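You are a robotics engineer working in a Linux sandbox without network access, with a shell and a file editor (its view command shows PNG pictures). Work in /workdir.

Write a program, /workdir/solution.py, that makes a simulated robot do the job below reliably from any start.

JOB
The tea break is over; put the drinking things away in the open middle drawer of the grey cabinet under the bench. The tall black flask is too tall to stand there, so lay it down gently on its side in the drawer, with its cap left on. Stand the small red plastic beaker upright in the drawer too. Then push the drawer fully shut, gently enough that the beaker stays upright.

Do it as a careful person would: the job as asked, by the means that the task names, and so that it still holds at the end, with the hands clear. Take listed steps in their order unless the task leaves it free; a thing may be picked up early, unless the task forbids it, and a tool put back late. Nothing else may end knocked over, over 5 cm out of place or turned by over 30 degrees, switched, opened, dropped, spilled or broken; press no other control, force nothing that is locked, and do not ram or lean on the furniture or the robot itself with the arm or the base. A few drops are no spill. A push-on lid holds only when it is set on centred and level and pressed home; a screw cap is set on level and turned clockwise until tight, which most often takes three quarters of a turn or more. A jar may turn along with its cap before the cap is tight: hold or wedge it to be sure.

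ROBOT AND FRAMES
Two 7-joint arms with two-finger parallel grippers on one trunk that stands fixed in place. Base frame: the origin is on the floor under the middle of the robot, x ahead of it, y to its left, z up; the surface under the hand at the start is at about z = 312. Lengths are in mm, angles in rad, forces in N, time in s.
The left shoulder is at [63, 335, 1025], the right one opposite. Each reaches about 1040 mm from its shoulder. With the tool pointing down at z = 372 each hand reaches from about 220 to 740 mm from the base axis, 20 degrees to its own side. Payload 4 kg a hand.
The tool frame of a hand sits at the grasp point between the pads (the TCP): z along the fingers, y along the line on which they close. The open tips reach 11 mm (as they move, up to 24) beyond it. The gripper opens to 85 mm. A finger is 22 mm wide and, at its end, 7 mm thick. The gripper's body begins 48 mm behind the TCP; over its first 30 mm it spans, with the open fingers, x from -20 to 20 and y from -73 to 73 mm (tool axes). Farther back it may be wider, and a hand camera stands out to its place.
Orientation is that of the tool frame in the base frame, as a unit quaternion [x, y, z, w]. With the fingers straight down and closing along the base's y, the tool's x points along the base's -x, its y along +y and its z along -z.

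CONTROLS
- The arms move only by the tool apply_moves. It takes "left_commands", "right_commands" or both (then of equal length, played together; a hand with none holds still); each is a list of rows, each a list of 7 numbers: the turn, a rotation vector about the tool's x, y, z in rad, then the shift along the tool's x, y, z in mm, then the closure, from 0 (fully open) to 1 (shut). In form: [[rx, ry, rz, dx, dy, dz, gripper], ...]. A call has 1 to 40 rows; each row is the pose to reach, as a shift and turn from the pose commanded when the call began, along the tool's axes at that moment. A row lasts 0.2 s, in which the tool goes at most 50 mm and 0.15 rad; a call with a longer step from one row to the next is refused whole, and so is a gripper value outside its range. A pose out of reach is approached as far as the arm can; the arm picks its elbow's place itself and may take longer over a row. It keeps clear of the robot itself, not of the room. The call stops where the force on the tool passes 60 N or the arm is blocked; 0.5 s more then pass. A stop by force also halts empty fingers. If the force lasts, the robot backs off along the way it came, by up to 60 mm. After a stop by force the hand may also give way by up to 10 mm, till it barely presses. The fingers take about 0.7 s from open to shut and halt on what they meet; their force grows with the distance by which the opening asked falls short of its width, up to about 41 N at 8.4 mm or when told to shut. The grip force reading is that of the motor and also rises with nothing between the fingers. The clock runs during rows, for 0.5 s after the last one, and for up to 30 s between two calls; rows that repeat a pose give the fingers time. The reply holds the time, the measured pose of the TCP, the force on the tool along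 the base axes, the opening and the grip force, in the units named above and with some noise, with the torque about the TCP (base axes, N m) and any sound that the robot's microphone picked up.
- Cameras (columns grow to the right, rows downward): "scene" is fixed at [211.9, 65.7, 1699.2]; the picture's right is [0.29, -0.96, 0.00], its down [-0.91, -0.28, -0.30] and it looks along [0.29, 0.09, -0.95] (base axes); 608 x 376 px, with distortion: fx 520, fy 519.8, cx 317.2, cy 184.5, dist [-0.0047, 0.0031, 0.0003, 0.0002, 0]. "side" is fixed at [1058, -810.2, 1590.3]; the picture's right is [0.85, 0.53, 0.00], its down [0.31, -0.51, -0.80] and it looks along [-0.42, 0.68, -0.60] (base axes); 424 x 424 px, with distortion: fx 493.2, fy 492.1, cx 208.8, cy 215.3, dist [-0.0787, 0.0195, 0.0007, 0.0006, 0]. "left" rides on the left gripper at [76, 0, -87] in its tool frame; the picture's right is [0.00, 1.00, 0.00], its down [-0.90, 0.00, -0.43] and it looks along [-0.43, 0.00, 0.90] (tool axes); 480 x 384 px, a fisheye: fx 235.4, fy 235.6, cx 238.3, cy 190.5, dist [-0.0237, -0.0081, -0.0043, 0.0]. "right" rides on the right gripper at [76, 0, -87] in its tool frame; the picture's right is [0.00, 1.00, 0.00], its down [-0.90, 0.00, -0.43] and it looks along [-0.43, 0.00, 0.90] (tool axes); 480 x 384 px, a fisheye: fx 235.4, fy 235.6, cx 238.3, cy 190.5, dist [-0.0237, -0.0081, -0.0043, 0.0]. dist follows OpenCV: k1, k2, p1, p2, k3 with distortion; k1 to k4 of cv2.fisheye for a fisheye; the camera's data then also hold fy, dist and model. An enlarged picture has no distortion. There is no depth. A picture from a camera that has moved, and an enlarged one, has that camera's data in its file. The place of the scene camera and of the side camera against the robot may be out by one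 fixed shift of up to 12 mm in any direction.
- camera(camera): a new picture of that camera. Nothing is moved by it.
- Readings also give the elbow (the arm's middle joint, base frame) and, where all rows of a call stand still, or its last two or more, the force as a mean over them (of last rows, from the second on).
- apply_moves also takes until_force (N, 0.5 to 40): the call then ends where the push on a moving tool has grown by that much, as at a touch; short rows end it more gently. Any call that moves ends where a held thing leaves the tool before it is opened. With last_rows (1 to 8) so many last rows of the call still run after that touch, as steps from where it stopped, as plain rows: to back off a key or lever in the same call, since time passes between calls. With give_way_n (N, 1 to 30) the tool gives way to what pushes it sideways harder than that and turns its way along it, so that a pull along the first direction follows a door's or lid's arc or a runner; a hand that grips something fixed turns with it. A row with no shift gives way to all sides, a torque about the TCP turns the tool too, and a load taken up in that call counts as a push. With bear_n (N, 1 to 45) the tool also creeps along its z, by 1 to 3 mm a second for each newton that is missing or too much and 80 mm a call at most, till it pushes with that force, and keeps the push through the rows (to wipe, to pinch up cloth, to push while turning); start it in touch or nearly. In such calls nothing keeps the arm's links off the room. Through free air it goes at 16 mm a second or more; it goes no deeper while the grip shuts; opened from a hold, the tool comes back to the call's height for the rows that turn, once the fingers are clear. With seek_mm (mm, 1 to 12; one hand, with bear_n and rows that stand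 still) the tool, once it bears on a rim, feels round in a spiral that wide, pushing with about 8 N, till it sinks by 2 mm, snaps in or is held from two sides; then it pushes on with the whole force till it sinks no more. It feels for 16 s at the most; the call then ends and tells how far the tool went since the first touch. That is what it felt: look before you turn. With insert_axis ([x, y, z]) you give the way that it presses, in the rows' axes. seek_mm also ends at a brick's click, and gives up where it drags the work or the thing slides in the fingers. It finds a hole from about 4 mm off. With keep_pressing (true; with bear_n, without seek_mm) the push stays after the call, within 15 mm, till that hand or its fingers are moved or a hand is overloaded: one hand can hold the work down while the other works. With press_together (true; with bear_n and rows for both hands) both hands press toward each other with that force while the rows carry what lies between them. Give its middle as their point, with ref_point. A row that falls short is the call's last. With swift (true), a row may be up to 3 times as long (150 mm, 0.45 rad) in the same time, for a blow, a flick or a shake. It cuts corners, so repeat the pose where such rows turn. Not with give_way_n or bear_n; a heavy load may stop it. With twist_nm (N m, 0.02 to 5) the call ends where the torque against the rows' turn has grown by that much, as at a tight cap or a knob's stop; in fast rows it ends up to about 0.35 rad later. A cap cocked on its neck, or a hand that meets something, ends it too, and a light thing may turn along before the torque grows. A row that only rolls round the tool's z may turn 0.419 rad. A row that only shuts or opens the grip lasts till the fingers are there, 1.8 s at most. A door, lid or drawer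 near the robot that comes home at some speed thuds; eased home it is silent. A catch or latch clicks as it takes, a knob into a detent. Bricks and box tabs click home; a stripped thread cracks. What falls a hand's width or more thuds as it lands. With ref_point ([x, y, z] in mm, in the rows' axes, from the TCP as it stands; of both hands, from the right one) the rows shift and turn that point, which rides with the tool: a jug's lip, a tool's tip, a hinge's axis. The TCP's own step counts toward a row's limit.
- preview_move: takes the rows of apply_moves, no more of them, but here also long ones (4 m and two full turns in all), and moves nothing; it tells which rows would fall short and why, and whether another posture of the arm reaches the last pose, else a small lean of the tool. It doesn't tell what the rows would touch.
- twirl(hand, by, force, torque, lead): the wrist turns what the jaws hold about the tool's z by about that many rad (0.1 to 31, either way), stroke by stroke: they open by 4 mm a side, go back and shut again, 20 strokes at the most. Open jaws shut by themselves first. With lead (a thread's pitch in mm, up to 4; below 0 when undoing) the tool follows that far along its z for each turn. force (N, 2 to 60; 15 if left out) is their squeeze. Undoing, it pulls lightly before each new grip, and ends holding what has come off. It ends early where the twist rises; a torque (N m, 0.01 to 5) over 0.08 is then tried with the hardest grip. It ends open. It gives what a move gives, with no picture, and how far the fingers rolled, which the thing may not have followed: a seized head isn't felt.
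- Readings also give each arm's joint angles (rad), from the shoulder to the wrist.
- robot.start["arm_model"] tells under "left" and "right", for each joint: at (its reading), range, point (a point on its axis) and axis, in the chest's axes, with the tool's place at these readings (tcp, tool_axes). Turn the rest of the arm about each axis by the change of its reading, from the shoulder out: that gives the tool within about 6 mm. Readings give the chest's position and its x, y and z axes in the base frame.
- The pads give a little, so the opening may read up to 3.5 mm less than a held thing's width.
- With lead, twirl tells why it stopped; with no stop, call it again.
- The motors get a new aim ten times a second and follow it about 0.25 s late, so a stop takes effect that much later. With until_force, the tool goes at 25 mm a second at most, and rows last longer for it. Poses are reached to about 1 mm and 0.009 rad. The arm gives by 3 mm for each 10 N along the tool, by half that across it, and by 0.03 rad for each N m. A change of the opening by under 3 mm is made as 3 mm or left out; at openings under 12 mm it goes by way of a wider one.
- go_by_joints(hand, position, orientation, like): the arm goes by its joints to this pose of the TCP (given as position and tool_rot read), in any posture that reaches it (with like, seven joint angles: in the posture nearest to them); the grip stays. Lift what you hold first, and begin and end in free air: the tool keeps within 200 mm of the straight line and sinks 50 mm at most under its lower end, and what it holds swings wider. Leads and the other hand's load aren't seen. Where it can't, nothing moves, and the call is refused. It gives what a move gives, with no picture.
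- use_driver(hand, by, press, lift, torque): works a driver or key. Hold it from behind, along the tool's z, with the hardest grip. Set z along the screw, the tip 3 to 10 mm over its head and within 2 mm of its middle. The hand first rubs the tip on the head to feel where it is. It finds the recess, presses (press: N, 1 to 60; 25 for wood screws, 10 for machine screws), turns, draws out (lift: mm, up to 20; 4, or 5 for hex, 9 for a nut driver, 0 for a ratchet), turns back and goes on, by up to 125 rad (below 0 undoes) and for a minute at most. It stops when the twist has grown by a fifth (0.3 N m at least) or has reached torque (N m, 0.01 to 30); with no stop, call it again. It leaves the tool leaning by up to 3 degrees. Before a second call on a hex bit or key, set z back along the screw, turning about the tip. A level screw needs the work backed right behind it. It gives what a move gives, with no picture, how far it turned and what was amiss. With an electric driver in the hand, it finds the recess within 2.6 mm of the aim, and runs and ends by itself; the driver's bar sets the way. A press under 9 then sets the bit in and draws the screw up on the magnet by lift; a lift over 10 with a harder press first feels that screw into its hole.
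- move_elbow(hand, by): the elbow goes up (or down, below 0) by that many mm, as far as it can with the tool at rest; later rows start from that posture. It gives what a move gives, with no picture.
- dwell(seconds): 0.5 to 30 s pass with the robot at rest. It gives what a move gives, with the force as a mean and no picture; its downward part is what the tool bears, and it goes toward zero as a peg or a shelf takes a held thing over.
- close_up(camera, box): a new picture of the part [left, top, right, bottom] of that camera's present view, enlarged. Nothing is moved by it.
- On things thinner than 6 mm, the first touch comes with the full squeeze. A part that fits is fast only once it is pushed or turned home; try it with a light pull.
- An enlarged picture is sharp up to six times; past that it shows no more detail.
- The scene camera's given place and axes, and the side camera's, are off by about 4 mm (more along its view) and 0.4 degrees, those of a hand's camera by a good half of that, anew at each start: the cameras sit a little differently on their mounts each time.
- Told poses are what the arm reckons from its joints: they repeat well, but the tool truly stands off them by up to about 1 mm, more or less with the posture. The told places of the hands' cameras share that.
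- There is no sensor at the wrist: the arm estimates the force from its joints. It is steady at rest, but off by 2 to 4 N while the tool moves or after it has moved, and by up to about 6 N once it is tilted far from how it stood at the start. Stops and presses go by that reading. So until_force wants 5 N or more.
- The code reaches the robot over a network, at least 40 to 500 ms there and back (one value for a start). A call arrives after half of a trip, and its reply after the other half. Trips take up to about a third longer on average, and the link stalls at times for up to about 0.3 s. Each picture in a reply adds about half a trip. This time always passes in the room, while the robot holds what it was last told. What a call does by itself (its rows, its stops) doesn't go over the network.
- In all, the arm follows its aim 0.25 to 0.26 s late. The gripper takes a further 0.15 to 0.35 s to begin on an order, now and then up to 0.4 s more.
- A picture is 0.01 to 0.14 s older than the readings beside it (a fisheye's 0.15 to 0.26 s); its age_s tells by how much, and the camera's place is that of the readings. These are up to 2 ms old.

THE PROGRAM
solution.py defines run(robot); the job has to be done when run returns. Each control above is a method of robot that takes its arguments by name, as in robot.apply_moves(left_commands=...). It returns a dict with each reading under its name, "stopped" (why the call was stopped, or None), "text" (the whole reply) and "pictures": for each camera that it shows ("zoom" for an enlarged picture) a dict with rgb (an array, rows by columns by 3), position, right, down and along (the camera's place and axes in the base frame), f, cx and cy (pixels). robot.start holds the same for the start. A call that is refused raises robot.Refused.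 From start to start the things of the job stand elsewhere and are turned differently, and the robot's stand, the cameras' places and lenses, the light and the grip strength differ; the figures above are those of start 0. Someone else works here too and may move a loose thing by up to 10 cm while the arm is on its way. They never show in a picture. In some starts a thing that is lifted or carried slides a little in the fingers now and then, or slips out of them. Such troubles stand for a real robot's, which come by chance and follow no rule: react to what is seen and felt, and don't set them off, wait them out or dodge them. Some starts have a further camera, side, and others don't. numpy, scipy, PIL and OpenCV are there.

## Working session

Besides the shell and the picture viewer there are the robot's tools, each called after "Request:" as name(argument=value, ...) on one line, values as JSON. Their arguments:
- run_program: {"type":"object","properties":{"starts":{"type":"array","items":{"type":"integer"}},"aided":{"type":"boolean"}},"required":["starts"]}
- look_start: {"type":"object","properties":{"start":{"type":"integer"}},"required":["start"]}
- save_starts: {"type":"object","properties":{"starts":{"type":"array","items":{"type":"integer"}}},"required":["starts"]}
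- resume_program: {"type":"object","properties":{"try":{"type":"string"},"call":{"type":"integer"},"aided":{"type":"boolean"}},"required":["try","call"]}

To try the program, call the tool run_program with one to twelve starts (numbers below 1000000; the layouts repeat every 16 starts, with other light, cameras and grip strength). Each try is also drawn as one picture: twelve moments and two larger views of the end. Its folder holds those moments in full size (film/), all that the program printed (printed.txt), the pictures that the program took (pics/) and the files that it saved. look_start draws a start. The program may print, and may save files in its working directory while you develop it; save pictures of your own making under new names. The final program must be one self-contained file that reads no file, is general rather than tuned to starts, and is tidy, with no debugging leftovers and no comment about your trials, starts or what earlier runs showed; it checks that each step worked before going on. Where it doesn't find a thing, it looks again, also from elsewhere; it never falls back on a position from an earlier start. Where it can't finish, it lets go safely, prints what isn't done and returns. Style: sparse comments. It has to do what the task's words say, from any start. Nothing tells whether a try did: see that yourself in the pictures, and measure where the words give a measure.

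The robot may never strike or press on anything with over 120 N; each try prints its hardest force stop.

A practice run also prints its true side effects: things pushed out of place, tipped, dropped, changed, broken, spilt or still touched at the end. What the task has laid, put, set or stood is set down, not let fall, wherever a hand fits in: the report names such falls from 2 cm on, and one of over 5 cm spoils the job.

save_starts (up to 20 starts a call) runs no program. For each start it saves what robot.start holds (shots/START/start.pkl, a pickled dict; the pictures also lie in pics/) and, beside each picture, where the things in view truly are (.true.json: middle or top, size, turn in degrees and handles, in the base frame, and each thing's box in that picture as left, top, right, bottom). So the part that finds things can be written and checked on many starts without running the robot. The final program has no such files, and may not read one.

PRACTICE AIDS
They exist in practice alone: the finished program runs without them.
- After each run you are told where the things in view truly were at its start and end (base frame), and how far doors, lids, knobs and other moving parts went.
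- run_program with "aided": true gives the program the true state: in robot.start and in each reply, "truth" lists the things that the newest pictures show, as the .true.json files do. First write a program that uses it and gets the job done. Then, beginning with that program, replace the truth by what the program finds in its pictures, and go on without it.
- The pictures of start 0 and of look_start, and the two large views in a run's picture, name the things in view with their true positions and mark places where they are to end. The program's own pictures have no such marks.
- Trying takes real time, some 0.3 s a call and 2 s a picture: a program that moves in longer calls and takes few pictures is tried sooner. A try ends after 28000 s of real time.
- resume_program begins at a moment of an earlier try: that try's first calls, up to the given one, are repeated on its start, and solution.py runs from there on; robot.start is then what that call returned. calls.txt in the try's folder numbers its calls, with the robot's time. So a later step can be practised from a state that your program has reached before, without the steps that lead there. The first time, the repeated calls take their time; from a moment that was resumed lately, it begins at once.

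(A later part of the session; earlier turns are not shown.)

```bash
cd /workdir; cat src/c_plan.py
```

```text
# ---------------------------------------------------------------- planning

def box_distance(points, boxes):
    x, y, z = np.moveaxis(points.astype(np.float32), -1, 0).copy()
    nearest = np.full(x.shape, 1e4, np.float32)
    for x0, x1, y0, y1, z0, z1 in np.array(boxes, np.float32):
        a, b, c = np.maximum(x0 - x, x - x1), np.maximum(y0 - y, y - y1), np.maximum(z0 - z, z - z1)
        inside = np.minimum(np.maximum(np.maximum(a, b), c), 0)
        outside = np.sqrt(np.maximum(a, 0) ** 2 + np.maximum(b, 0) ** 2 + np.maximum(c, 0) ** 2)
        nearest = np.minimum(nearest, inside + outside)
    return nearest


def ball_distance(points, balls):
    square = (points ** 2).sum(-1)[..., None] - 2 * points @ balls[:, :3].T + (balls[:, :3] ** 2).sum(1)
    return (np.sqrt(np.maximum(square, 0).astype(np.float32)) - balls[:, 3].astype(np.float32)).min(-1)


def thing_balls(thing, place, grow=0.0):
    if thing is FLASK:
        spots = [place.foot + h * place.axis for h in np.linspace(20, 243, 8)]
        return np.array([[*spot, 39 + grow] for spot in spots])
    across = frame(place.axis, (0.6, 0.48, 0.64))
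    return np.array([[*(place.foot + across @ (*heading(a)[:2] * 23, h)), 26 + grow]
                     for a in np.arange(6) * np.pi / 3 for h in (18, 50)])


class Space:
    """What one arm has to keep clear of."""

    def __init__(self, arm, room, balls, boxes):
        self.arm, self.room, self.balls, self.boxes = arm, room, balls, boxes

    def clearance(self, q, tool_balls, gap=None, gripper_weight=1.0):
        centres, radii, _ = self.arm.balls(q, tool_balls)
        if self.room is None:
            free = centres[..., 2] - (BENCH_Z + FLASK.height)
            free[:, :5] += 200
        else:
            drawer = self.room.drawer_boxes(self.room.gap if gap is None else gap)
            free = box_distance(self.room.to_room(centres), FURNITURE + drawer + self.boxes)
        free = np.minimum(free, box_distance(centres, TRUNK) - 15)
        free = np.minimum(free, ball_distance(centres, self.balls))
        free[:, 5:] = np.minimum(free[:, 5:], ball_distance(centres[:, 5:], self.arm.post()) - 10)
        own = np.linalg.norm(centres[:, 11:, None] - centres[:, None, :5:2], axis=-1) - radii[:5:2]
        free[:, 11:] = np.minimum(free[:, 11:], own.min(-1))
        free = free - radii
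        free[:, :11] -= 10  # the arm's links are placed less surely than the hand
        free[:, 10:] *= np.where(tool_balls[:, 2] > -120, gripper_weight, 1)
        return free.min(1)


Stroke = namedtuple("Stroke", "cost hand option pose entry")


def plan_strokes(space, near, path, tool_balls, rng, extra=0.0, gaps=None, tries=2400):
    """Postures from which the tool can follow straight moves, the best first.

    path is a list of (positions, rotations), one row for each option; it runs
    backward, so the posture found for its last pose is where the moves begin.
    """
    arm = space.arm
    count = len(path[0][0])
    if not count:
        return []
    option = rng.permutation(np.arange(max(tries, count)) % count)
    q = (0.2, 1.0, 0, 1.4, 0, 0.5, 0) + rng.normal(size=(len(option), 7)) * (0.8, 0.4, 0.7, 0.4, 1.3, 1.0, 1.8)
    q = np.clip(q, arm.low + 0.2, arm.high - 0.2)
    cost = (np.zeros(count) + extra)[option]
    for k, (p, rot) in enumerate(path):
        last = q
        q, ok = arm.solve(q, p[option], rot[option], 4 if k else 22, 1e-4 if k else 2e-3)
        ok &= (arm.slack(q) > 0.13) & (q[:, 3] > 0.3)
        if k:
            ok &= np.abs(q - last).max(1) < 0.6
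        q, option, cost = q[ok], option[ok], cost[ok]
        if not len(q):
            return []
        free = space.clearance(q, tool_balls, gaps[k] if gaps is not None else None, 2.0)
        strain = (np.maximum(0, 1 - free / 50) ** 2 * 8 + np.maximum(0, 1 - arm.slack(q) / 0.5) ** 2 * 10
                  + np.maximum(0, 1 - q[:, 3] / 0.9) ** 2 * 10)
        ok = free > 8
        q, option, cost = q[ok], option[ok], (cost + strain / len(path))[ok]
        if not len(q):
            return []
    cost = cost + posture_cost(arm, q) + (0 if near is None else 0.3 * travel_cost(q, near))
    p, rot = path[0]
    return [Stroke(cost[i], arm.hand, option[i], (p[option[i]], rot[option[i]]), q[i]) for i in np.argsort(cost)[:200]]


def posture_cost(arm, q):
    """Favours an elbow that stands above the line from shoulder to wrist, and an untwisted upper arm."""
    points = arm.forward(q)[2]
    line = unit(points[:, 5] - points[:, 1])
    out = points[:, 3] - points[:, 1]
    out = unit(out - line * (out * line).sum(1, keepdims=True))
    return 1 - out[:, 2] + 0.1 * q[:, 2] ** 2


def travel_cost(a, b):
    return np.linalg.norm((a - b) * (1.2, 1.2, 0.9, 0.9, 0.7, 0.7, 0.45), axis=-1)


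def plan_route(space, start, goal, tool_balls, rng, carried=None):
    """Corners of a clear path in joint space, or None. carried is a thing and its place in the tool frame."""
    arm = space.arm

    def sample(corners, count):
        share = np.linspace(0, 1, count + 1)[1:, None]
        return (corners[..., :-1, None, :] + share * np.diff(corners, axis=-2)[..., None, :]).reshape(-1, 7)

    def cost(corners):
        q = sample(corners, 8)
        free = space.clearance(q, tool_balls)
        p, rot = arm.forward(q)[:2]
        strain = np.maximum(0, 1 - free / 80) ** 2 * 3 + np.maximum(0, 10 - free) * 0.5
        strain += 8 * np.maximum(0, rot[:, 2, 2])  # joint moves are refused where the wrist hangs below the fingers
        if carried:
            strain += carry_cost(space.room, *carried, p, rot)
        length = travel_cost(corners[:, 1:], corners[:, :-1])
        return (length + (length + 0.2) * strain.reshape(len(corners), -1, 8).mean(2)).sum(1)

    def clear(corners):
        ends = space.clearance(corners[[0, -1]], tool_balls)
        return space.clearance(sample(corners, 60), tool_balls).min() > min(15, ends.min() - 2)

    straight = np.linspace(start, goal, 5)
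    if cost(straight[None])[0] < 1.05 * travel_cost(start, goal) + 0.05 and clear(straight):
        return straight[[0, -1]]
    bends = np.array([(0.7, 1, 0.7), (0.7, 0, -0.7), (0.4, -0.4, 0.4)])
    for spread in (0.25, 0.5, 0.9):
        best = straight[None]
        for sigma in np.geomspace(spread, 0.03, 24 if carried else 10):
            paths = best[rng.integers(len(best), size=70)]
            noise = bends.T @ rng.normal(size=(70, 3, 7)) * sigma
            paths[:, 1:-1] = np.clip(paths[:, 1:-1] + noise, arm.low + 0.15, arm.high - 0.15)
            paths = np.concatenate([best, paths])
            best = paths[np.argsort(cost(paths))[:5]]
        if clear(best[0]):
            return best[0]
    return None


def carry_cost(room, thing, held, p, rot):
    """Favours carrying a thing top up, low, and over the bench or the drawer rather than over the floor."""
    spots = room.to_room(p + rot @ middle(thing, held))
    safe = [(BENCH_EDGE + 50, *WORK_AREA[1:], 0, 2000), (110 - room.gap, 50, -90, 90, 0, 2000)]
    return (15 * np.maximum(0, (-0.2 if thing is FLASK else 0.9) - rot[:, 2] @ held.axis)
            + np.maximum(0, box_distance(spots, safe)) / 15 + np.maximum(0, spots[:, 2] - BENCH_Z - thing.height) / 100)


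# held is the thing's place in the tool frame; the fingers should come to rest between the widths.
Grasp = namedtuple("Grasp", "cost held opening widths for_drawer")


def grasps(thing, stance):
    """Ways to hold the thing, the cheapest first."""
    if thing is FLASK:
        axes = [(0.0, heading(0.0)), (2.5, heading(0.0, 0.2)) if stance else (0.5, heading(np.pi))]
        return [Grasp(cost, Place(-FLASK_GRIP * axis, axis), OPEN, (35, 76), True) for cost, axis in axes]
    ways = []
    # The beaker is pinched by its wall; the middle of the pinch lies depth under the rim and reach from the fingertips.
    for (lean, depth, reach), way, side in product(((0, 24, 22), (15, 22, 21), (30, 18, 19), (45, 12, 16)), (1, -1), (1, -1)):
        if stance != UPENDED and (lean or way > 0):
            axis = turn((0, way * np.radians(lean), 0)) @ -UP
            foot = (0, side * 39.5, SHUT_TIP - reach) - (BEAKER.height - depth) * axis
            ways.append(Grasp(lean / 12, Place(foot, axis), 34.0, (0.8, 16), True))
    # One that has fallen over can also be taken across its narrow end, to be turned on the bench.
    for lean, way in product({UPRIGHT: (), LYING: (90, 110, 135), UPENDED: (130, 145)}[stance], (1, -1)):
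        axis = turn((0, way * np.radians(lean), 0)) @ -UP
        ways.append(Grasp(3 + lean / 90, Place(-18 * axis, axis), OPEN, (66, 83), False))
    return ways


def holding(held, feet, axes, hints):
    """Tool poses that bring a held thing to these places; the fingers point toward the hints as far as they can."""
    own = frame(held.axis, UP if abs(held.axis[2]) < 0.8 else (0, 1, 0))
    rots = frame(axes, hints) @ own.T
    return feet - rots @ held.foot, rots


def pick_options(thing, held, place):
    """Tool poses for a grasp; the beaker is only taken where the hand's camera looks down on it."""
    across = frame(place.axis, UP if abs(place.axis[2]) < 0.7 else (1, 0, 0))
    hints = heading(np.radians(np.arange(0, 360, 10))) @ across.T
    ps, rots = holding(held, place.foot, np.tile(place.axis, (len(hints), 1)), hints)
    ok = (thing is FLASK) | (rots[:, 2] @ unit(MOUNT - UP * STANDOFF) > 0.52)
    return ps[ok], rots[ok]


def rest_options(thing, held, room, state, taken):
    """Tool poses that bring the held thing to rest in this state, clear of the balls taken, and their costs."""
    front = INNER_FRONT - room.gap
    if not state.in_drawer:
        xs, ys = (70, 120, 170) if state.stance else [120], np.arange(20, 341, 64)
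    elif state.stance:
        xs, ys = np.linspace(front + 75, -120, 4), (-98, -80, -40, 0, 40, 80, 98)
    else:
        xs, ys = [(front - 44) / 2], (-65, -45, 45, 65)
    if state.stance:
        angles, rolls = [0], np.radians(np.arange(0, 360, 20))
    elif thing is FLASK:
        angles, rolls = (0, np.pi), (0, -0.2, 0.2)  # along the runners, so that it does not roll when the drawer moves
    else:
        angles, rolls = np.radians(np.arange(0, 360, 30)), (0, -0.4, 0.4)
    options = grid(xs, ys, angles, rolls)
    feet, axes = lay_out(thing, room, state, options[:, :2], options[:, 2])
    hints = turn(axes * options[:, 3:]) @ (room.axes[:, 0] if state.stance else -UP)
    balls = [thing_balls(thing, Place(*place)) for place in zip(feet, axes)]
    apart = np.array([(ball_distance(own[:, :3], taken) - own[:, 3]).min() for own in balls])
    costs = np.maximum(0, 50 - apart) / 10
    if state.in_drawer:
        side = np.abs(options[:, 1])
        costs += np.abs(side - 80) / 80 if state.stance else (65 - side) / 20 + 6 * np.abs(options[:, 3])
    elif thing is BEAKER and not state.stance:
        costs += 4 * (1 + axes[:, 0])  # with its mouth toward the robot it can be pinched next
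    ok = apart > 8
    return (*holding(held, feet[ok], axes[ok], hints[ok]), costs[ok]) if ok.any() else ([], [], [])


def push_options(room, rng, count=5000):
    """Spots (y, z) on the drawer's front, the tool's axes at the push's start and end, and costs."""
    y = rng.uniform(-140, 140, count)
    swing = rng.uniform(-0.7, 0.7, count)
    first_swing = swing + rng.uniform(-0.5, 0.5, count)
    dip = rng.uniform(0.4, 1.0, count)
    first_dip = rng.uniform(dip, 1.52)
    spin = turn(UP * rng.integers(8, size=(count, 1)) * np.pi / 4)
    firsts = frame(heading(room.yaw + first_swing, first_dip), UP) @ spin
    lasts = frame(heading(room.yaw + swing, dip), UP) @ spin
    costs = np.abs(y) / 200 + np.abs(swing) + np.abs(swing - first_swing) + 0.5 * (first_dip - dip)
    return np.column_stack([y, np.full(count, PUSH_Z)]), firsts, lasts, costs + 0.5 * np.abs(spin[:, 0, 1])


def push_pose(room, spot, first, last, gap):
    """Tool poses with the shut fingertips at the front of a drawer that is out by gap."""
    share = np.clip(1 - gap / room.gap, 0, 1)
    rot = first @ turn(share * rotvec(first.transpose(0, 2, 1) @ last))
    tips = room.to_base(np.column_stack([np.full(len(spot), -gap), spot]))
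    corners = np.array(list(product((-11, 11), (-7, 7), (0,)))) @ rot.transpose(0, 2, 1)
    ahead = (corners @ room.axes[:, 0]).max(1)
    return tips - ahead[:, None] * room.axes[:, 0] - SHUT_TIP * rot[..., 2], rot
```

```bash
cd /workdir; cat src/e_body.py src/f_job.py
```

```text
# ---------------------------------------------------------------- moving

Load = namedtuple("Load", "hand thing grasp seen")  # seen is the thing's place in the tool frame, with its sag


class Body:
    """The robot's readings, plain moves and pictures."""

    def __init__(self, robot):
        self.robot, self.state = robot, robot.start
        self.rng = np.random.default_rng(0)
        self.arms = {hand: Arm(robot.start, hand) for hand in HANDS}
        self.closure = dict.fromkeys(HANDS, 0.0)
        self.load, self.clicked = None, False
        self.shots, self.mounts = {hand: [] for hand in HANDS}, dict.fromkeys(HANDS, MOUNT)
        self.cameras = list(robot.start["pictures"])
        self.views = {camera: self.view(camera, picture) for camera, picture in robot.start["pictures"].items()}

    def joints(self, hand):
        return np.array(self.state[hand + "_joint angles"])

    def pose(self, hand):
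        return np.array(self.state[hand + "_position"]), Rotation.from_quat(self.state[hand + "_tool_rot"]).as_matrix()

    def width(self, hand):
        return self.state[hand + "_width"]

    def holds(self, hand, grasp):
        return grasp.widths[0] < self.width(hand) < grasp.widths[1]

    def arm_balls(self, hand):
        arm, q = self.arms[hand], self.joints(hand)[None]
        centres, radii, _ = arm.balls(q, hand_balls(self.width(hand)))
        centres[0, 10:] += self.pose(hand)[0] - arm.forward(q)[0][0]
        return np.vstack([np.column_stack([centres[0], radii]), arm.post()])

    def view(self, camera, picture):
        eye = None
        if camera in HANDS:
            p, rot = self.pose(camera)
            if self.width(camera) > OPEN - 1 and len(self.shots[camera]) < 3:
                self.shots[camera].append((picture, rot))
                self.mounts[camera] = fit_mount(self.shots[camera], self.rng)
            eye = p + rot @ self.mounts[camera]
        return View(picture, np.vstack([self.arm_balls(hand) for hand in HANDS]), eye)

    def look(self, *cameras):
        """Views since the last move, from these cameras or from all."""
        for camera in cameras or self.cameras:
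            if camera not in self.views:
                self.views[camera] = self.view(camera, self.robot.camera(camera=camera)["pictures"][camera])
        return [self.views[camera] for camera in cameras or self.cameras]

    def enlarge(self, camera, centre, balls):
        """An enlarged view of the surroundings of this point; the balls hide things, as the robot does."""
        view, = self.look(camera)
        ring = heading(np.arange(8) * np.pi / 4) @ frame(centre - view.eye, (0.6, 0.48, 0.64)).T
        corners = np.column_stack(view.project(centre + 90 * ring)[:2])
        box = np.clip([corners.min(0), corners.max(0) + 1], 0, view.layers.shape[1::-1]).astype(int)
        picture = self.robot.close_up(camera=camera, box=box.ravel().tolist())["pictures"]["zoom"]
        return View(picture, np.vstack([view.balls, *balls]), view.eye if view.on_hand else None)

    def move(self, control, **arguments):
        """Runs a moving control and tells why it stopped early, if it did."""
        self.state, self.views = control(**arguments), {}
        self.clicked |= "click" in str(self.state.get("heard"))
        if self.load and not self.holds(self.load.hand, self.load.grasp):
            self.load = None
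            raise Setback("it slipped out of the fingers")
        return self.state["stopped"]

    def glide(self, hand, poses, step, **options):
        """Straight moves through these tool poses, by at most step a row."""
        rows, last = [], self.pose(hand)
        for p, rot in poses:
            spin = rotvec(last[1].T @ rot)
            count = int(max(np.linalg.norm(p - last[0]) / step, np.linalg.norm(spin) / 0.06)) + 1
            rows += [(last[0] + s * (p - last[0]), last[1] @ turn(s * spin)) for s in np.arange(1, count + 1) / count]
            last = p, rot
        for part in np.array_split(np.arange(len(rows)), (len(rows) + 39) // 40):
            p0, rot0 = self.pose(hand)
            commands = [[*rotvec(rot0.T @ rot).tolist(), *(rot0.T @ (p - p0)).tolist(), self.closure[hand]]
                        for p, rot in (rows[k] for k in part)]
            stopped = self.move(self.robot.apply_moves, **{hand + "_commands": commands}, **options)
            if stopped:
                return stopped
        return None

    def shift(self, hand, by, step=15.0, **options):
        p, rot = self.pose(hand)
        return self.glide(hand, [(p + by, rot)], step, **options)

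    def go_by_joints(self, hand, q):
        """Tells whether the robot took the move."""
        p, rot = self.arms[hand].forward(q[None])[:2]
        try:
            self.move(self.robot.go_by_joints, hand=hand, position=p[0].tolist(), like=q.tolist(),
                      orientation=Rotation.from_matrix(rot[0]).as_quat().tolist())
        except self.robot.Refused:
            return False
        return True

    def follow(self, hand, route):
        """Goes along a path in joint space, leg by leg; with a load, at a slow and even pace."""
        longest = np.array((0.6, 0.6, 0.7, 0.7, 0.9, 0.9, 1.6)) * (0.55 if self.load else 1)
        for a, b in zip(route, route[1:]):
            corners = np.linspace(a, b, int(np.max(np.abs(b - a) / longest)) + 2)
            for start, q in zip(corners, corners[1:]):
                ps, rots = self.arms[hand].forward(np.linspace(start, q, 4)[1:])[:2]
                if self.load or not self.go_by_joints(hand, q):
                    stopped = self.glide(hand, zip(ps, rots), 14)
                    if not stopped and np.abs(self.joints(hand) - q).max() > 0.12:
                        self.go_by_joints(hand, q)  # straight moves let the elbow drift
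                if self.state["stopped"] or np.linalg.norm(self.pose(hand)[0] - ps[-1]) > 25:
                    raise Setback("the arm was held up on its way")
                yield

    def grip(self, hand, width):
        closure = 1 - width / OPEN
        if closure != self.closure[hand]:
            self.closure[hand] = closure
            self.move(self.robot.apply_moves, **{hand + "_commands": [[0, 0, 0, 0, 0, 0, closure]] * 3})

    def set_down(self, level, early):
        """Lowers the load till it rests and opens the fingers; the TCP should end at level, or by early above it."""
        hand, _, grasp, _ = self.load
        last = level
        for _ in range(5):
            if not self.shift(hand, UP * (level - 25 - self.pose(hand)[0][2]), 1.5, until_force=7):
                raise Setback("nothing was felt under it")
            z = self.pose(hand)[0][2]
            # The force reading drifts, so a touch at an unexpected height has to repeat.
            if abs(z - last) < 4:
                if z > level + early:
                    raise Setback("something is under it")
                self.load = None
                return self.grip(hand, grasp.opening)
            last = z
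            self.shift(hand, UP * 5)
        raise Setback("it did not come to rest")
# ---------------------------------------------------------------- the job

OVERHEAD_Z = 1210.0
LEAST_ROOM_FIT = 0.3
ATTEMPTS = 10
ON_BENCH = [State(False, UPRIGHT), State(False, LYING)]  # where a thing is set down to be gripped anew


def other_hand(hand):
    return HANDS[hand == "left"]


def other_thing(thing):
    return THINGS[thing is FLASK]


def stowed(thing):
    return State(True, LYING if thing is FLASK else UPRIGHT)


def rise_for(state):
    return DESCENT if state.in_drawer else LIFT


class Job(Body):
    """One arm works at a time; the other waits aside with its camera on the bench."""

    def __init__(self, robot):
        super().__init__(robot)
        self.room = self.active = self.booked = None
        self.places, self.parking = {}, {}

    # ------------------------------------------------------------ getting about

    def space(self, hand, skip=None, grow=0.0, parked=False):
        other = self.arms[other_hand(hand)]
        q = self.parking[other.hand] if parked else self.joints(other.hand)
        centres, radii, _ = other.balls(q[None], hand_balls(OPEN))
        balls, boxes = [np.vstack([np.column_stack([centres[0], radii]), other.post()]) + (0, 0, 0, 15)], []
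        for thing in (thing for thing in THINGS if thing is not skip):
            place = self.places.get(thing)
            if place is None:
                boxes.append((*WORK_AREA, BENCH_Z, BENCH_Z + thing.height))
            else:
                balls.append(thing_balls(thing, place, 0 if state_of(place).in_drawer else grow))
        return Space(self.arms[hand], self.room, np.vstack(balls), boxes)

    def tool_balls(self, hand):
        balls = [hand_balls(self.width(hand))]
        if self.load:
            balls += [thing_balls(self.load.thing, place) for place in (self.load.grasp.held, self.load.seen)]
        return np.vstack(balls)

    def travel(self, hand, strokes):
        """Goes to the beginning of the first stroke to which a clear way is found."""
        carried = self.load and (self.load.thing, self.load.seen)
        space = self.space(hand, carried and self.load.thing, 20)
        for stroke in strokes[:6]:
            route = plan_route(space, self.joints(hand), stroke.entry, self.tool_balls(hand), self.rng, carried)
            if route is not None:
                for _ in self.follow(hand, route):
                    if self.load and self.has_slid():
                        self.back_off(hand, 40)
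                        raise Setback("it slid in the fingers")
                return stroke
        raise Setback("no clear way was found")

    def check_way(self, hand, thing, ps, rot, balls):
        """Looks at the other thing again and makes sure that the tool can still pass these points."""
        self.track(other_thing(thing), "scene", *HANDS)
        q, ok = self.arms[hand].solve(np.tile(self.joints(hand), (len(ps), 1)), ps, rot, 8)
        if not ok.all() or self.space(hand, thing).clearance(q, balls).min() < -2:
            raise Setback("the way is no longer clear")

    def use(self, hand):
        """Parks the arm that worked last, unless it is this one."""
        if self.active not in (hand, None):
            self.travel(self.active, [Stroke(0, self.active, 0, None, self.parking[self.active])])
        self.active = hand

    def back_off(self, hand, distance=STANDOFF):
        """Draws the hand straight back, or else up, as far as the furniture allows."""
        arm, (p, rot) = self.arms[hand], self.pose(hand)
        space = Space(arm, self.room, self.arm_balls(other_hand(hand)), [])
        steps = np.linspace(0, distance, 14)[:, None]
        for way in (UP,) if self.load else (-rot[:, 2], UP):
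            q, ok = arm.solve(np.tile(self.joints(hand), (len(steps), 1)), p + steps * way, rot, 8)
            free = space.clearance(q, hand_balls(self.width(hand)))
            count = np.cumprod(ok & (free > min(10, free[0] - 3))).sum()
            if count > len(steps) / 2:
                self.shift(hand, steps[count - 1] * way)
                return

    # ------------------------------------------------------------ finding

    def plan_view(self, hand, eyes, target):
        """Postures that put the hand's camera at one of these eyes, with the target in sight."""
        aside = self.rng.uniform(-1, 1, eyes.shape) * (0.45, 0.2, 0) + (0, 0.1, 0)
        rots = frame(target - eyes, heading(self.rng.uniform(-np.pi, np.pi, len(eyes)))) @ turn(aside)
        return plan_strokes(self.space(hand), self.joints(hand), [(eyes - rots @ MOUNT, rots)], hand_balls(OPEN),
                            self.rng, 1 + rots[:, 2, 2], tries=1200)

    def survey(self):
        """Finds the cabinet and parks both arms."""
        views = self.look()
        for hand in HANDS:
            self.shift(hand, UP * max(0, OVERHEAD_Z - self.pose(hand)[0][2]), 25)
        for _ in range(4):
            room, fit = search_room(views, self.rng)
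            self.room = room if fit > LEAST_ROOM_FIT else None
            target = room.to_base((100, 230, BENCH_Z)) if self.room else np.array([550, 0, DRAWER_Z])
            for hand, arm in self.arms.items():
                eyes = self.rng.uniform((250, 580, 1280), (340, 660, 1380), (600, 3)) * (1, arm.side, 1)
                self.parking[hand] = self.travel(hand, self.plan_view(hand, eyes, target)).entry
            views += self.look()
            if self.room:
                self.room, fit = fit_room(views, room, 6.0, self.rng)
                if fit > LEAST_ROOM_FIT:
                    return
        raise Setback("the open drawer was not found")

    def viewpoints(self):
        """Yields where the arms stand, then after bringing a camera to one new place after another."""
        yield
        if self.active:
            self.use(None)
            yield
        for spot in ((-200, 0, DRAWER_Z), (100, 150, BENCH_Z), (100, 450, BENCH_Z)) * 2:
            target = self.room.to_base(spot)
            angle, dip, distance = self.rng.uniform((0, 0.9, 420), (2 * np.pi, 1.5, 600), (600, 3)).T
            eyes = target - heading(angle, dip) * distance[:, None]
            strokes = sorted((s for hand in HANDS for s in self.plan_view(hand, eyes, target)), key=lambda s: s.cost)
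            if strokes:
                self.use(strokes[0].hand)
                self.travel(self.active, [s for s in strokes if s.hand == self.active])
                yield

    def see_flask(self, cameras, last, ease):
        states = [state_of(last)] if last else map(State._make, product((False, True), (UPRIGHT, LYING)))
        found = [search_flask(self.look(*cameras), self.room, state, self.rng, last) for state in states]
        place, fit = max(found, key=lambda pair: pair[1])
        return place if fit > LEAST_FLASK_FIT * (1 - 0.25 * ease) else None

    def see_beaker(self, cameras, last, ease):
        views = dict(zip(cameras, self.look(*cameras)))
        levels = [state_of(last).in_drawer] if last else [False, True]
        flask = [thing_balls(FLASK, self.places[FLASK])] if FLASK in self.places else []
        for centre in red_spots(views.values(), self.room, levels, last and middle(BEAKER, last)):
            results = []
            for camera in sorted(views, key=lambda camera: views[camera].error(centre)):
                if len(results) < 2 and patch(views[camera], self.room, centre)[3] > 0.55:
                    found = fit_beaker(self.enlarge(camera, centre, flask), self.room, centre, self.rng, last)
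                    if found and max(fit for _, fit in found) > LEAST_BEAKER_FIT * (1 - 0.1 * ease):
                        results.append(found)
            if results:
                fits = np.mean([[fit for _, fit in found] for found in results], 0)
                fits += 0.06 * (np.array(STANCES) == (last and state_of(last).stance))
                if np.diff(np.sort(fits))[-1] > 0.05 * (1 - ease):
                    return results[0][fits.argmax()][0]
        return None

    def see(self, thing, cameras, last=None, ease=0.0):
        """The thing's place, near the last one if that is given, or None; ease, up to 1, accepts a poorer fit."""
        place = (self.see_flask if thing is FLASK else self.see_beaker)(cameras, last, ease)
        if place:
            self.places[thing] = place
        return place

    def find(self, thing):
        """Looks for the thing on the bench and in the drawer, in any stance, and tells its state."""
        self.places.pop(thing, None)
        for looks, _ in enumerate(self.viewpoints()):
            if self.see(thing, self.cameras, ease=min(1, looks / 4)):
                return state_of(self.places[thing])
        raise Setback(f"the {thing.name} was not found")

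    def track(self, thing, *cameras):
        """How far the thing is from where it was last seen, or None if it doesn't show."""
        last = self.places[thing]
        place = self.see(thing, cameras, last, 1.0)
        return place and max(np.linalg.norm(place.foot - last.foot), np.linalg.norm(middle(thing, place) - middle(thing, last)))

    def has_slid(self):
        """Sees how the flask sits in the fingers, and tells whether it has slid along them."""
        hand, thing, grasp, seen = self.load
        if thing is not FLASK:
            return False
        seen = find_hold(self.look("scene", *HANDS), *self.pose(hand), grasp.held, seen, self.rng)
        slide = seen.foot @ seen.axis - grasp.held.foot @ grasp.held.axis
        if abs(slide) > 15:
            grasp = grasp._replace(held=Place(grasp.held.foot + slide * grasp.held.axis, grasp.held.axis))
        self.load = Load(hand, thing, grasp, seen)
        return abs(slide) > 15

    # ------------------------------------------------------------ stowing

    def plan_rest(self, hand, thing, grasp, state, near):
        """Ways down with the held thing that leave it in this state."""
        if state.in_drawer and not grasp.for_drawer or thing is BEAKER and not state.stance and grasp.for_drawer:
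            return []
        other = other_thing(thing)
        taken = [self.places[other]] + [self.booked] * (other is BEAKER and self.booked is not None)
        ps, rots, costs = rest_options(thing, grasp.held, self.room, state, np.vstack([thing_balls(other, p) for p in taken]))
        if not len(ps):
            return []
        path = [] if state.in_drawer else [(ps - rots[..., 2] * back, rots) for back in (80, 40)]
        path += [(ps + UP * rise, rots) for rise in np.arange(0, rise_for(state) + 1, 50)]
        strokes = plan_strokes(self.space(hand, thing, parked=True), near, path, hand_balls(grasp.opening),
                               self.rng, costs, tries=1200)
        return [stroke._replace(pose=(ps[stroke.option], rots[stroke.option])) for stroke in strokes]

    def plan_pick(self, thing, state):
        """Ways to pick the thing up from which it can be left in this state, their grasp, and the best way down."""
        place, best = self.places[thing], None
        for grasp, hand in product(grasps(thing, state_of(place).stance), HANDS):
            if best and grasp.cost + 2 > best[0][0].cost:
                break
            ps, rots = pick_options(thing, grasp.held, place)
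            path = [(ps + UP * rise, rots) for rise in np.arange(rise_for(state_of(place)), 0, -50)]
            path += [(ps - rots[..., 2] * back, rots) for back in np.linspace(0, STANDOFF, 4)]
            picks = plan_strokes(self.space(hand, thing, parked=True), self.joints(hand), path, hand_balls(grasp.opening),
                                 self.rng, grasp.cost + 0.5 * (self.active not in (hand, None)), tries=1000)
            rests = picks and self.plan_rest(hand, thing, grasp, state, None)
            if not rests:
                continue
            ends, costs = np.array([rest.entry for rest in rests]), np.array([rest.cost for rest in rests])
            totals = np.array([costs + pick.cost + 0.5 * travel_cost(ends, pick.entry) for pick in picks])
            order = np.argsort(totals.min(1))
            if not best or totals.min() < best[0][0].cost:
                best = [picks[k]._replace(cost=totals[k].min()) for k in order], grasp, rests[totals[order[0]].argmin()]
        return best

    def book(self):
        """Keeps a place in the drawer free for the beaker."""
        plan, self.booked = self.plan_pick(BEAKER, stowed(BEAKER)), None
        if plan:
            _, grasp, (_, _, _, (p, rot), _) = plan
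            self.booked = Place(p + rot @ grasp.held.foot, UP)

    def pick(self, thing):
        now = state_of(self.places[thing])
        plans = (self.plan_pick(thing, state) for state in [stowed(thing)] + ON_BENCH[:2 - (now.stance == UPRIGHT)])
        plan = next(filter(None, plans), None)
        if not plan:
            raise Setback("no way to take it was found")
        picks, grasp, _ = plan
        hand = picks[0].hand
        self.use(hand)
        self.grip(hand, grasp.opening)
        rot = self.travel(hand, picks).pose[1]
        for standoff in (60, 0, None):
            moved = self.track(thing, hand)
            if moved is None or moved > (25 if standoff else 10):
                raise Setback("it is not where it was")
            place = self.places[thing]
            if standoff is not None:
                hint = rot @ frame(grasp.held.axis, UP if abs(grasp.held.axis[2]) < 0.8 else (0, 1, 0))[:, 0]
                target, rot = holding(grasp.held, place.foot, place.axis, hint)
                self.check_way(hand, thing, target - np.outer((60, 30, 0), rot[:, 2]), rot, self.tool_balls(hand))
                if self.glide(hand, [(target - standoff * rot[:, 2], rot)], 5, until_force=10):
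                    raise Setback("the fingers met something")
        self.grip(hand, 0)
        if not self.holds(hand, grasp):
            self.grip(hand, grasp.opening)
            raise Setback("the fingers missed it")
        del self.places[thing]
        self.load = Load(hand, thing, grasp, grasp.held)
        level = self.pose(hand)[0][2]
        if self.shift(hand, UP * rise_for(now), 10) or self.has_slid() and now == ON_BENCH[0]:
            self.set_down(level, rise_for(now) + 5)
            raise Setback("it slid in the fingers")

    def put(self, states):
        """Sets the load down in the first of these states that can be reached."""
        hand, thing, grasp, seen = self.load
        self.track(other_thing(thing), "scene", *HANDS)
        for state in states:
            sags = state.stance and seen.axis @ grasp.held.axis < 0.99
            strokes = not sags and self.plan_rest(hand, thing, grasp, state, self.joints(hand))
            if strokes:
                break
        else:
            raise Setback("no way to set it down was found")
        p, rot = self.travel(hand, strokes).pose
        balls = np.vstack([hand_balls(grasp.opening), thing_balls(thing, grasp.held)])
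        self.check_way(hand, thing, p + np.outer(np.linspace(12, rise_for(state), 6), UP), rot, balls)
        try:
            if self.glide(hand, [(p + 40 * UP, rot)], 5, until_force=15):
                raise Setback("the way down is blocked")
            self.set_down(p[2], 30)
        finally:
            if self.load or state.in_drawer:
                self.shift(hand, UP * (p[2] + rise_for(state) - self.pose(hand)[0][2]))
            else:
                self.back_off(hand)

    def stow(self, thing):
        """Brings the thing to its place in the drawer; if it fell there, it is set down anew where it can be reached."""
        set_down = False
        for attempt in range(ATTEMPTS + 1):
            if not self.load and self.find(thing) == stowed(thing):
                if set_down or attempt == ATTEMPTS or not self.plan_pick(thing, stowed(thing)):
                    return
            if attempt == ATTEMPTS:
                break
            try:
                set_down = False
                if not self.load:
                    if thing is FLASK:
                        self.book()
                    self.pick(thing)
                self.put([stowed(thing)] + ON_BENCH)
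                set_down = True
            except Setback as setback:
                print(f"The {thing.name} needs another go: {setback}.")
                if self.active and not self.load:
                    self.back_off(self.active)
        raise Setback(f"the {thing.name} could not be put in the drawer")

    # ------------------------------------------------------------ shutting

    def shut(self):
        room = self.room
        spots, firsts, lasts, costs = push_options(room, self.rng)
        gaps = list(np.linspace(0, room.gap, 9))
        path = [push_pose(room, spots, firsts, lasts, gap) for gap in gaps + [room.gap + 60]]
        balls = hand_balls(0)
        balls = balls[balls[:, 2] < -10]
        strokes = sorted((stroke for hand in HANDS for stroke in plan_strokes(
            self.space(hand, parked=True), self.joints(hand), path, balls, self.rng,
            costs + 0.7 * (hand != self.active), gaps + [room.gap], 4000)), key=lambda stroke: stroke.cost)
        if not strokes:
            raise Setback("no way to push the drawer was found")
        hand = strokes[0].hand
        self.use(hand)
        self.grip(hand, 0)
        k = self.travel(hand, [stroke for stroke in strokes if stroke.hand == hand]).option

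        def at(gap):
            p, rot = push_pose(room, spots[k, None], firsts[k, None], lasts[k, None], gap)
            return p[0], rot[0]

        def gap_left():
            gaps = np.arange(-40, room.gap + 60)
            return gaps[np.argmin([np.linalg.norm(at(gap)[0] - self.pose(hand)[0]) for gap in gaps])]

        self.clicked = False
        self.glide(hand, [at(room.gap - 20)], 3, until_force=20)
        self.glide(hand, [at(gap) for gap in np.linspace(gap_left(), 40, 9)], 5, until_force=20)
        for force in (12, 20):
            touched = self.glide(hand, [at(gap) for gap in np.linspace(gap_left(), -30, 5)], 1.5, until_force=force)
            left = gap_left()
            self.glide(hand, [at(left + 10)], 5)
            if touched and left < (20 if self.clicked else 8):
                break
        self.glide(hand, [at(min(left + way, room.gap + 60)) for way in (60, 120)], 15)
        if not touched or left >= (20 if self.clicked else 8):
            raise Setback("the drawer did not come home")

    def check_both(self):
        for thing in THINGS:
            if self.find(thing) != stowed(thing):
                raise Setback(f"the {thing.name} is not in the drawer as it should be")

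    def let_go(self):
        if self.load:
            self.put(ON_BENCH)
        elif self.active:
            self.back_off(self.active)


def run(robot):
    job = Job(robot)
    to_do = ["laying the flask in the drawer", "standing the beaker in the drawer", "shutting the drawer"]
    try:
        job.survey()
        for thing in THINGS:
            job.find(thing)
        for thing in THINGS:
            job.stow(thing)
            to_do.pop(0)
        job.check_both()
        job.shut()
        print("The flask and the beaker are in the drawer, and the drawer is shut.")
    except (Setback, robot.Refused) as trouble:
        print(f"Not done: {', '.join(to_do)} ({trouble}).")
        try:
            job.let_go()
        except (Setback, robot.Refused) as trouble:
            print(f"The hand could not be cleared: {trouble}.")
```

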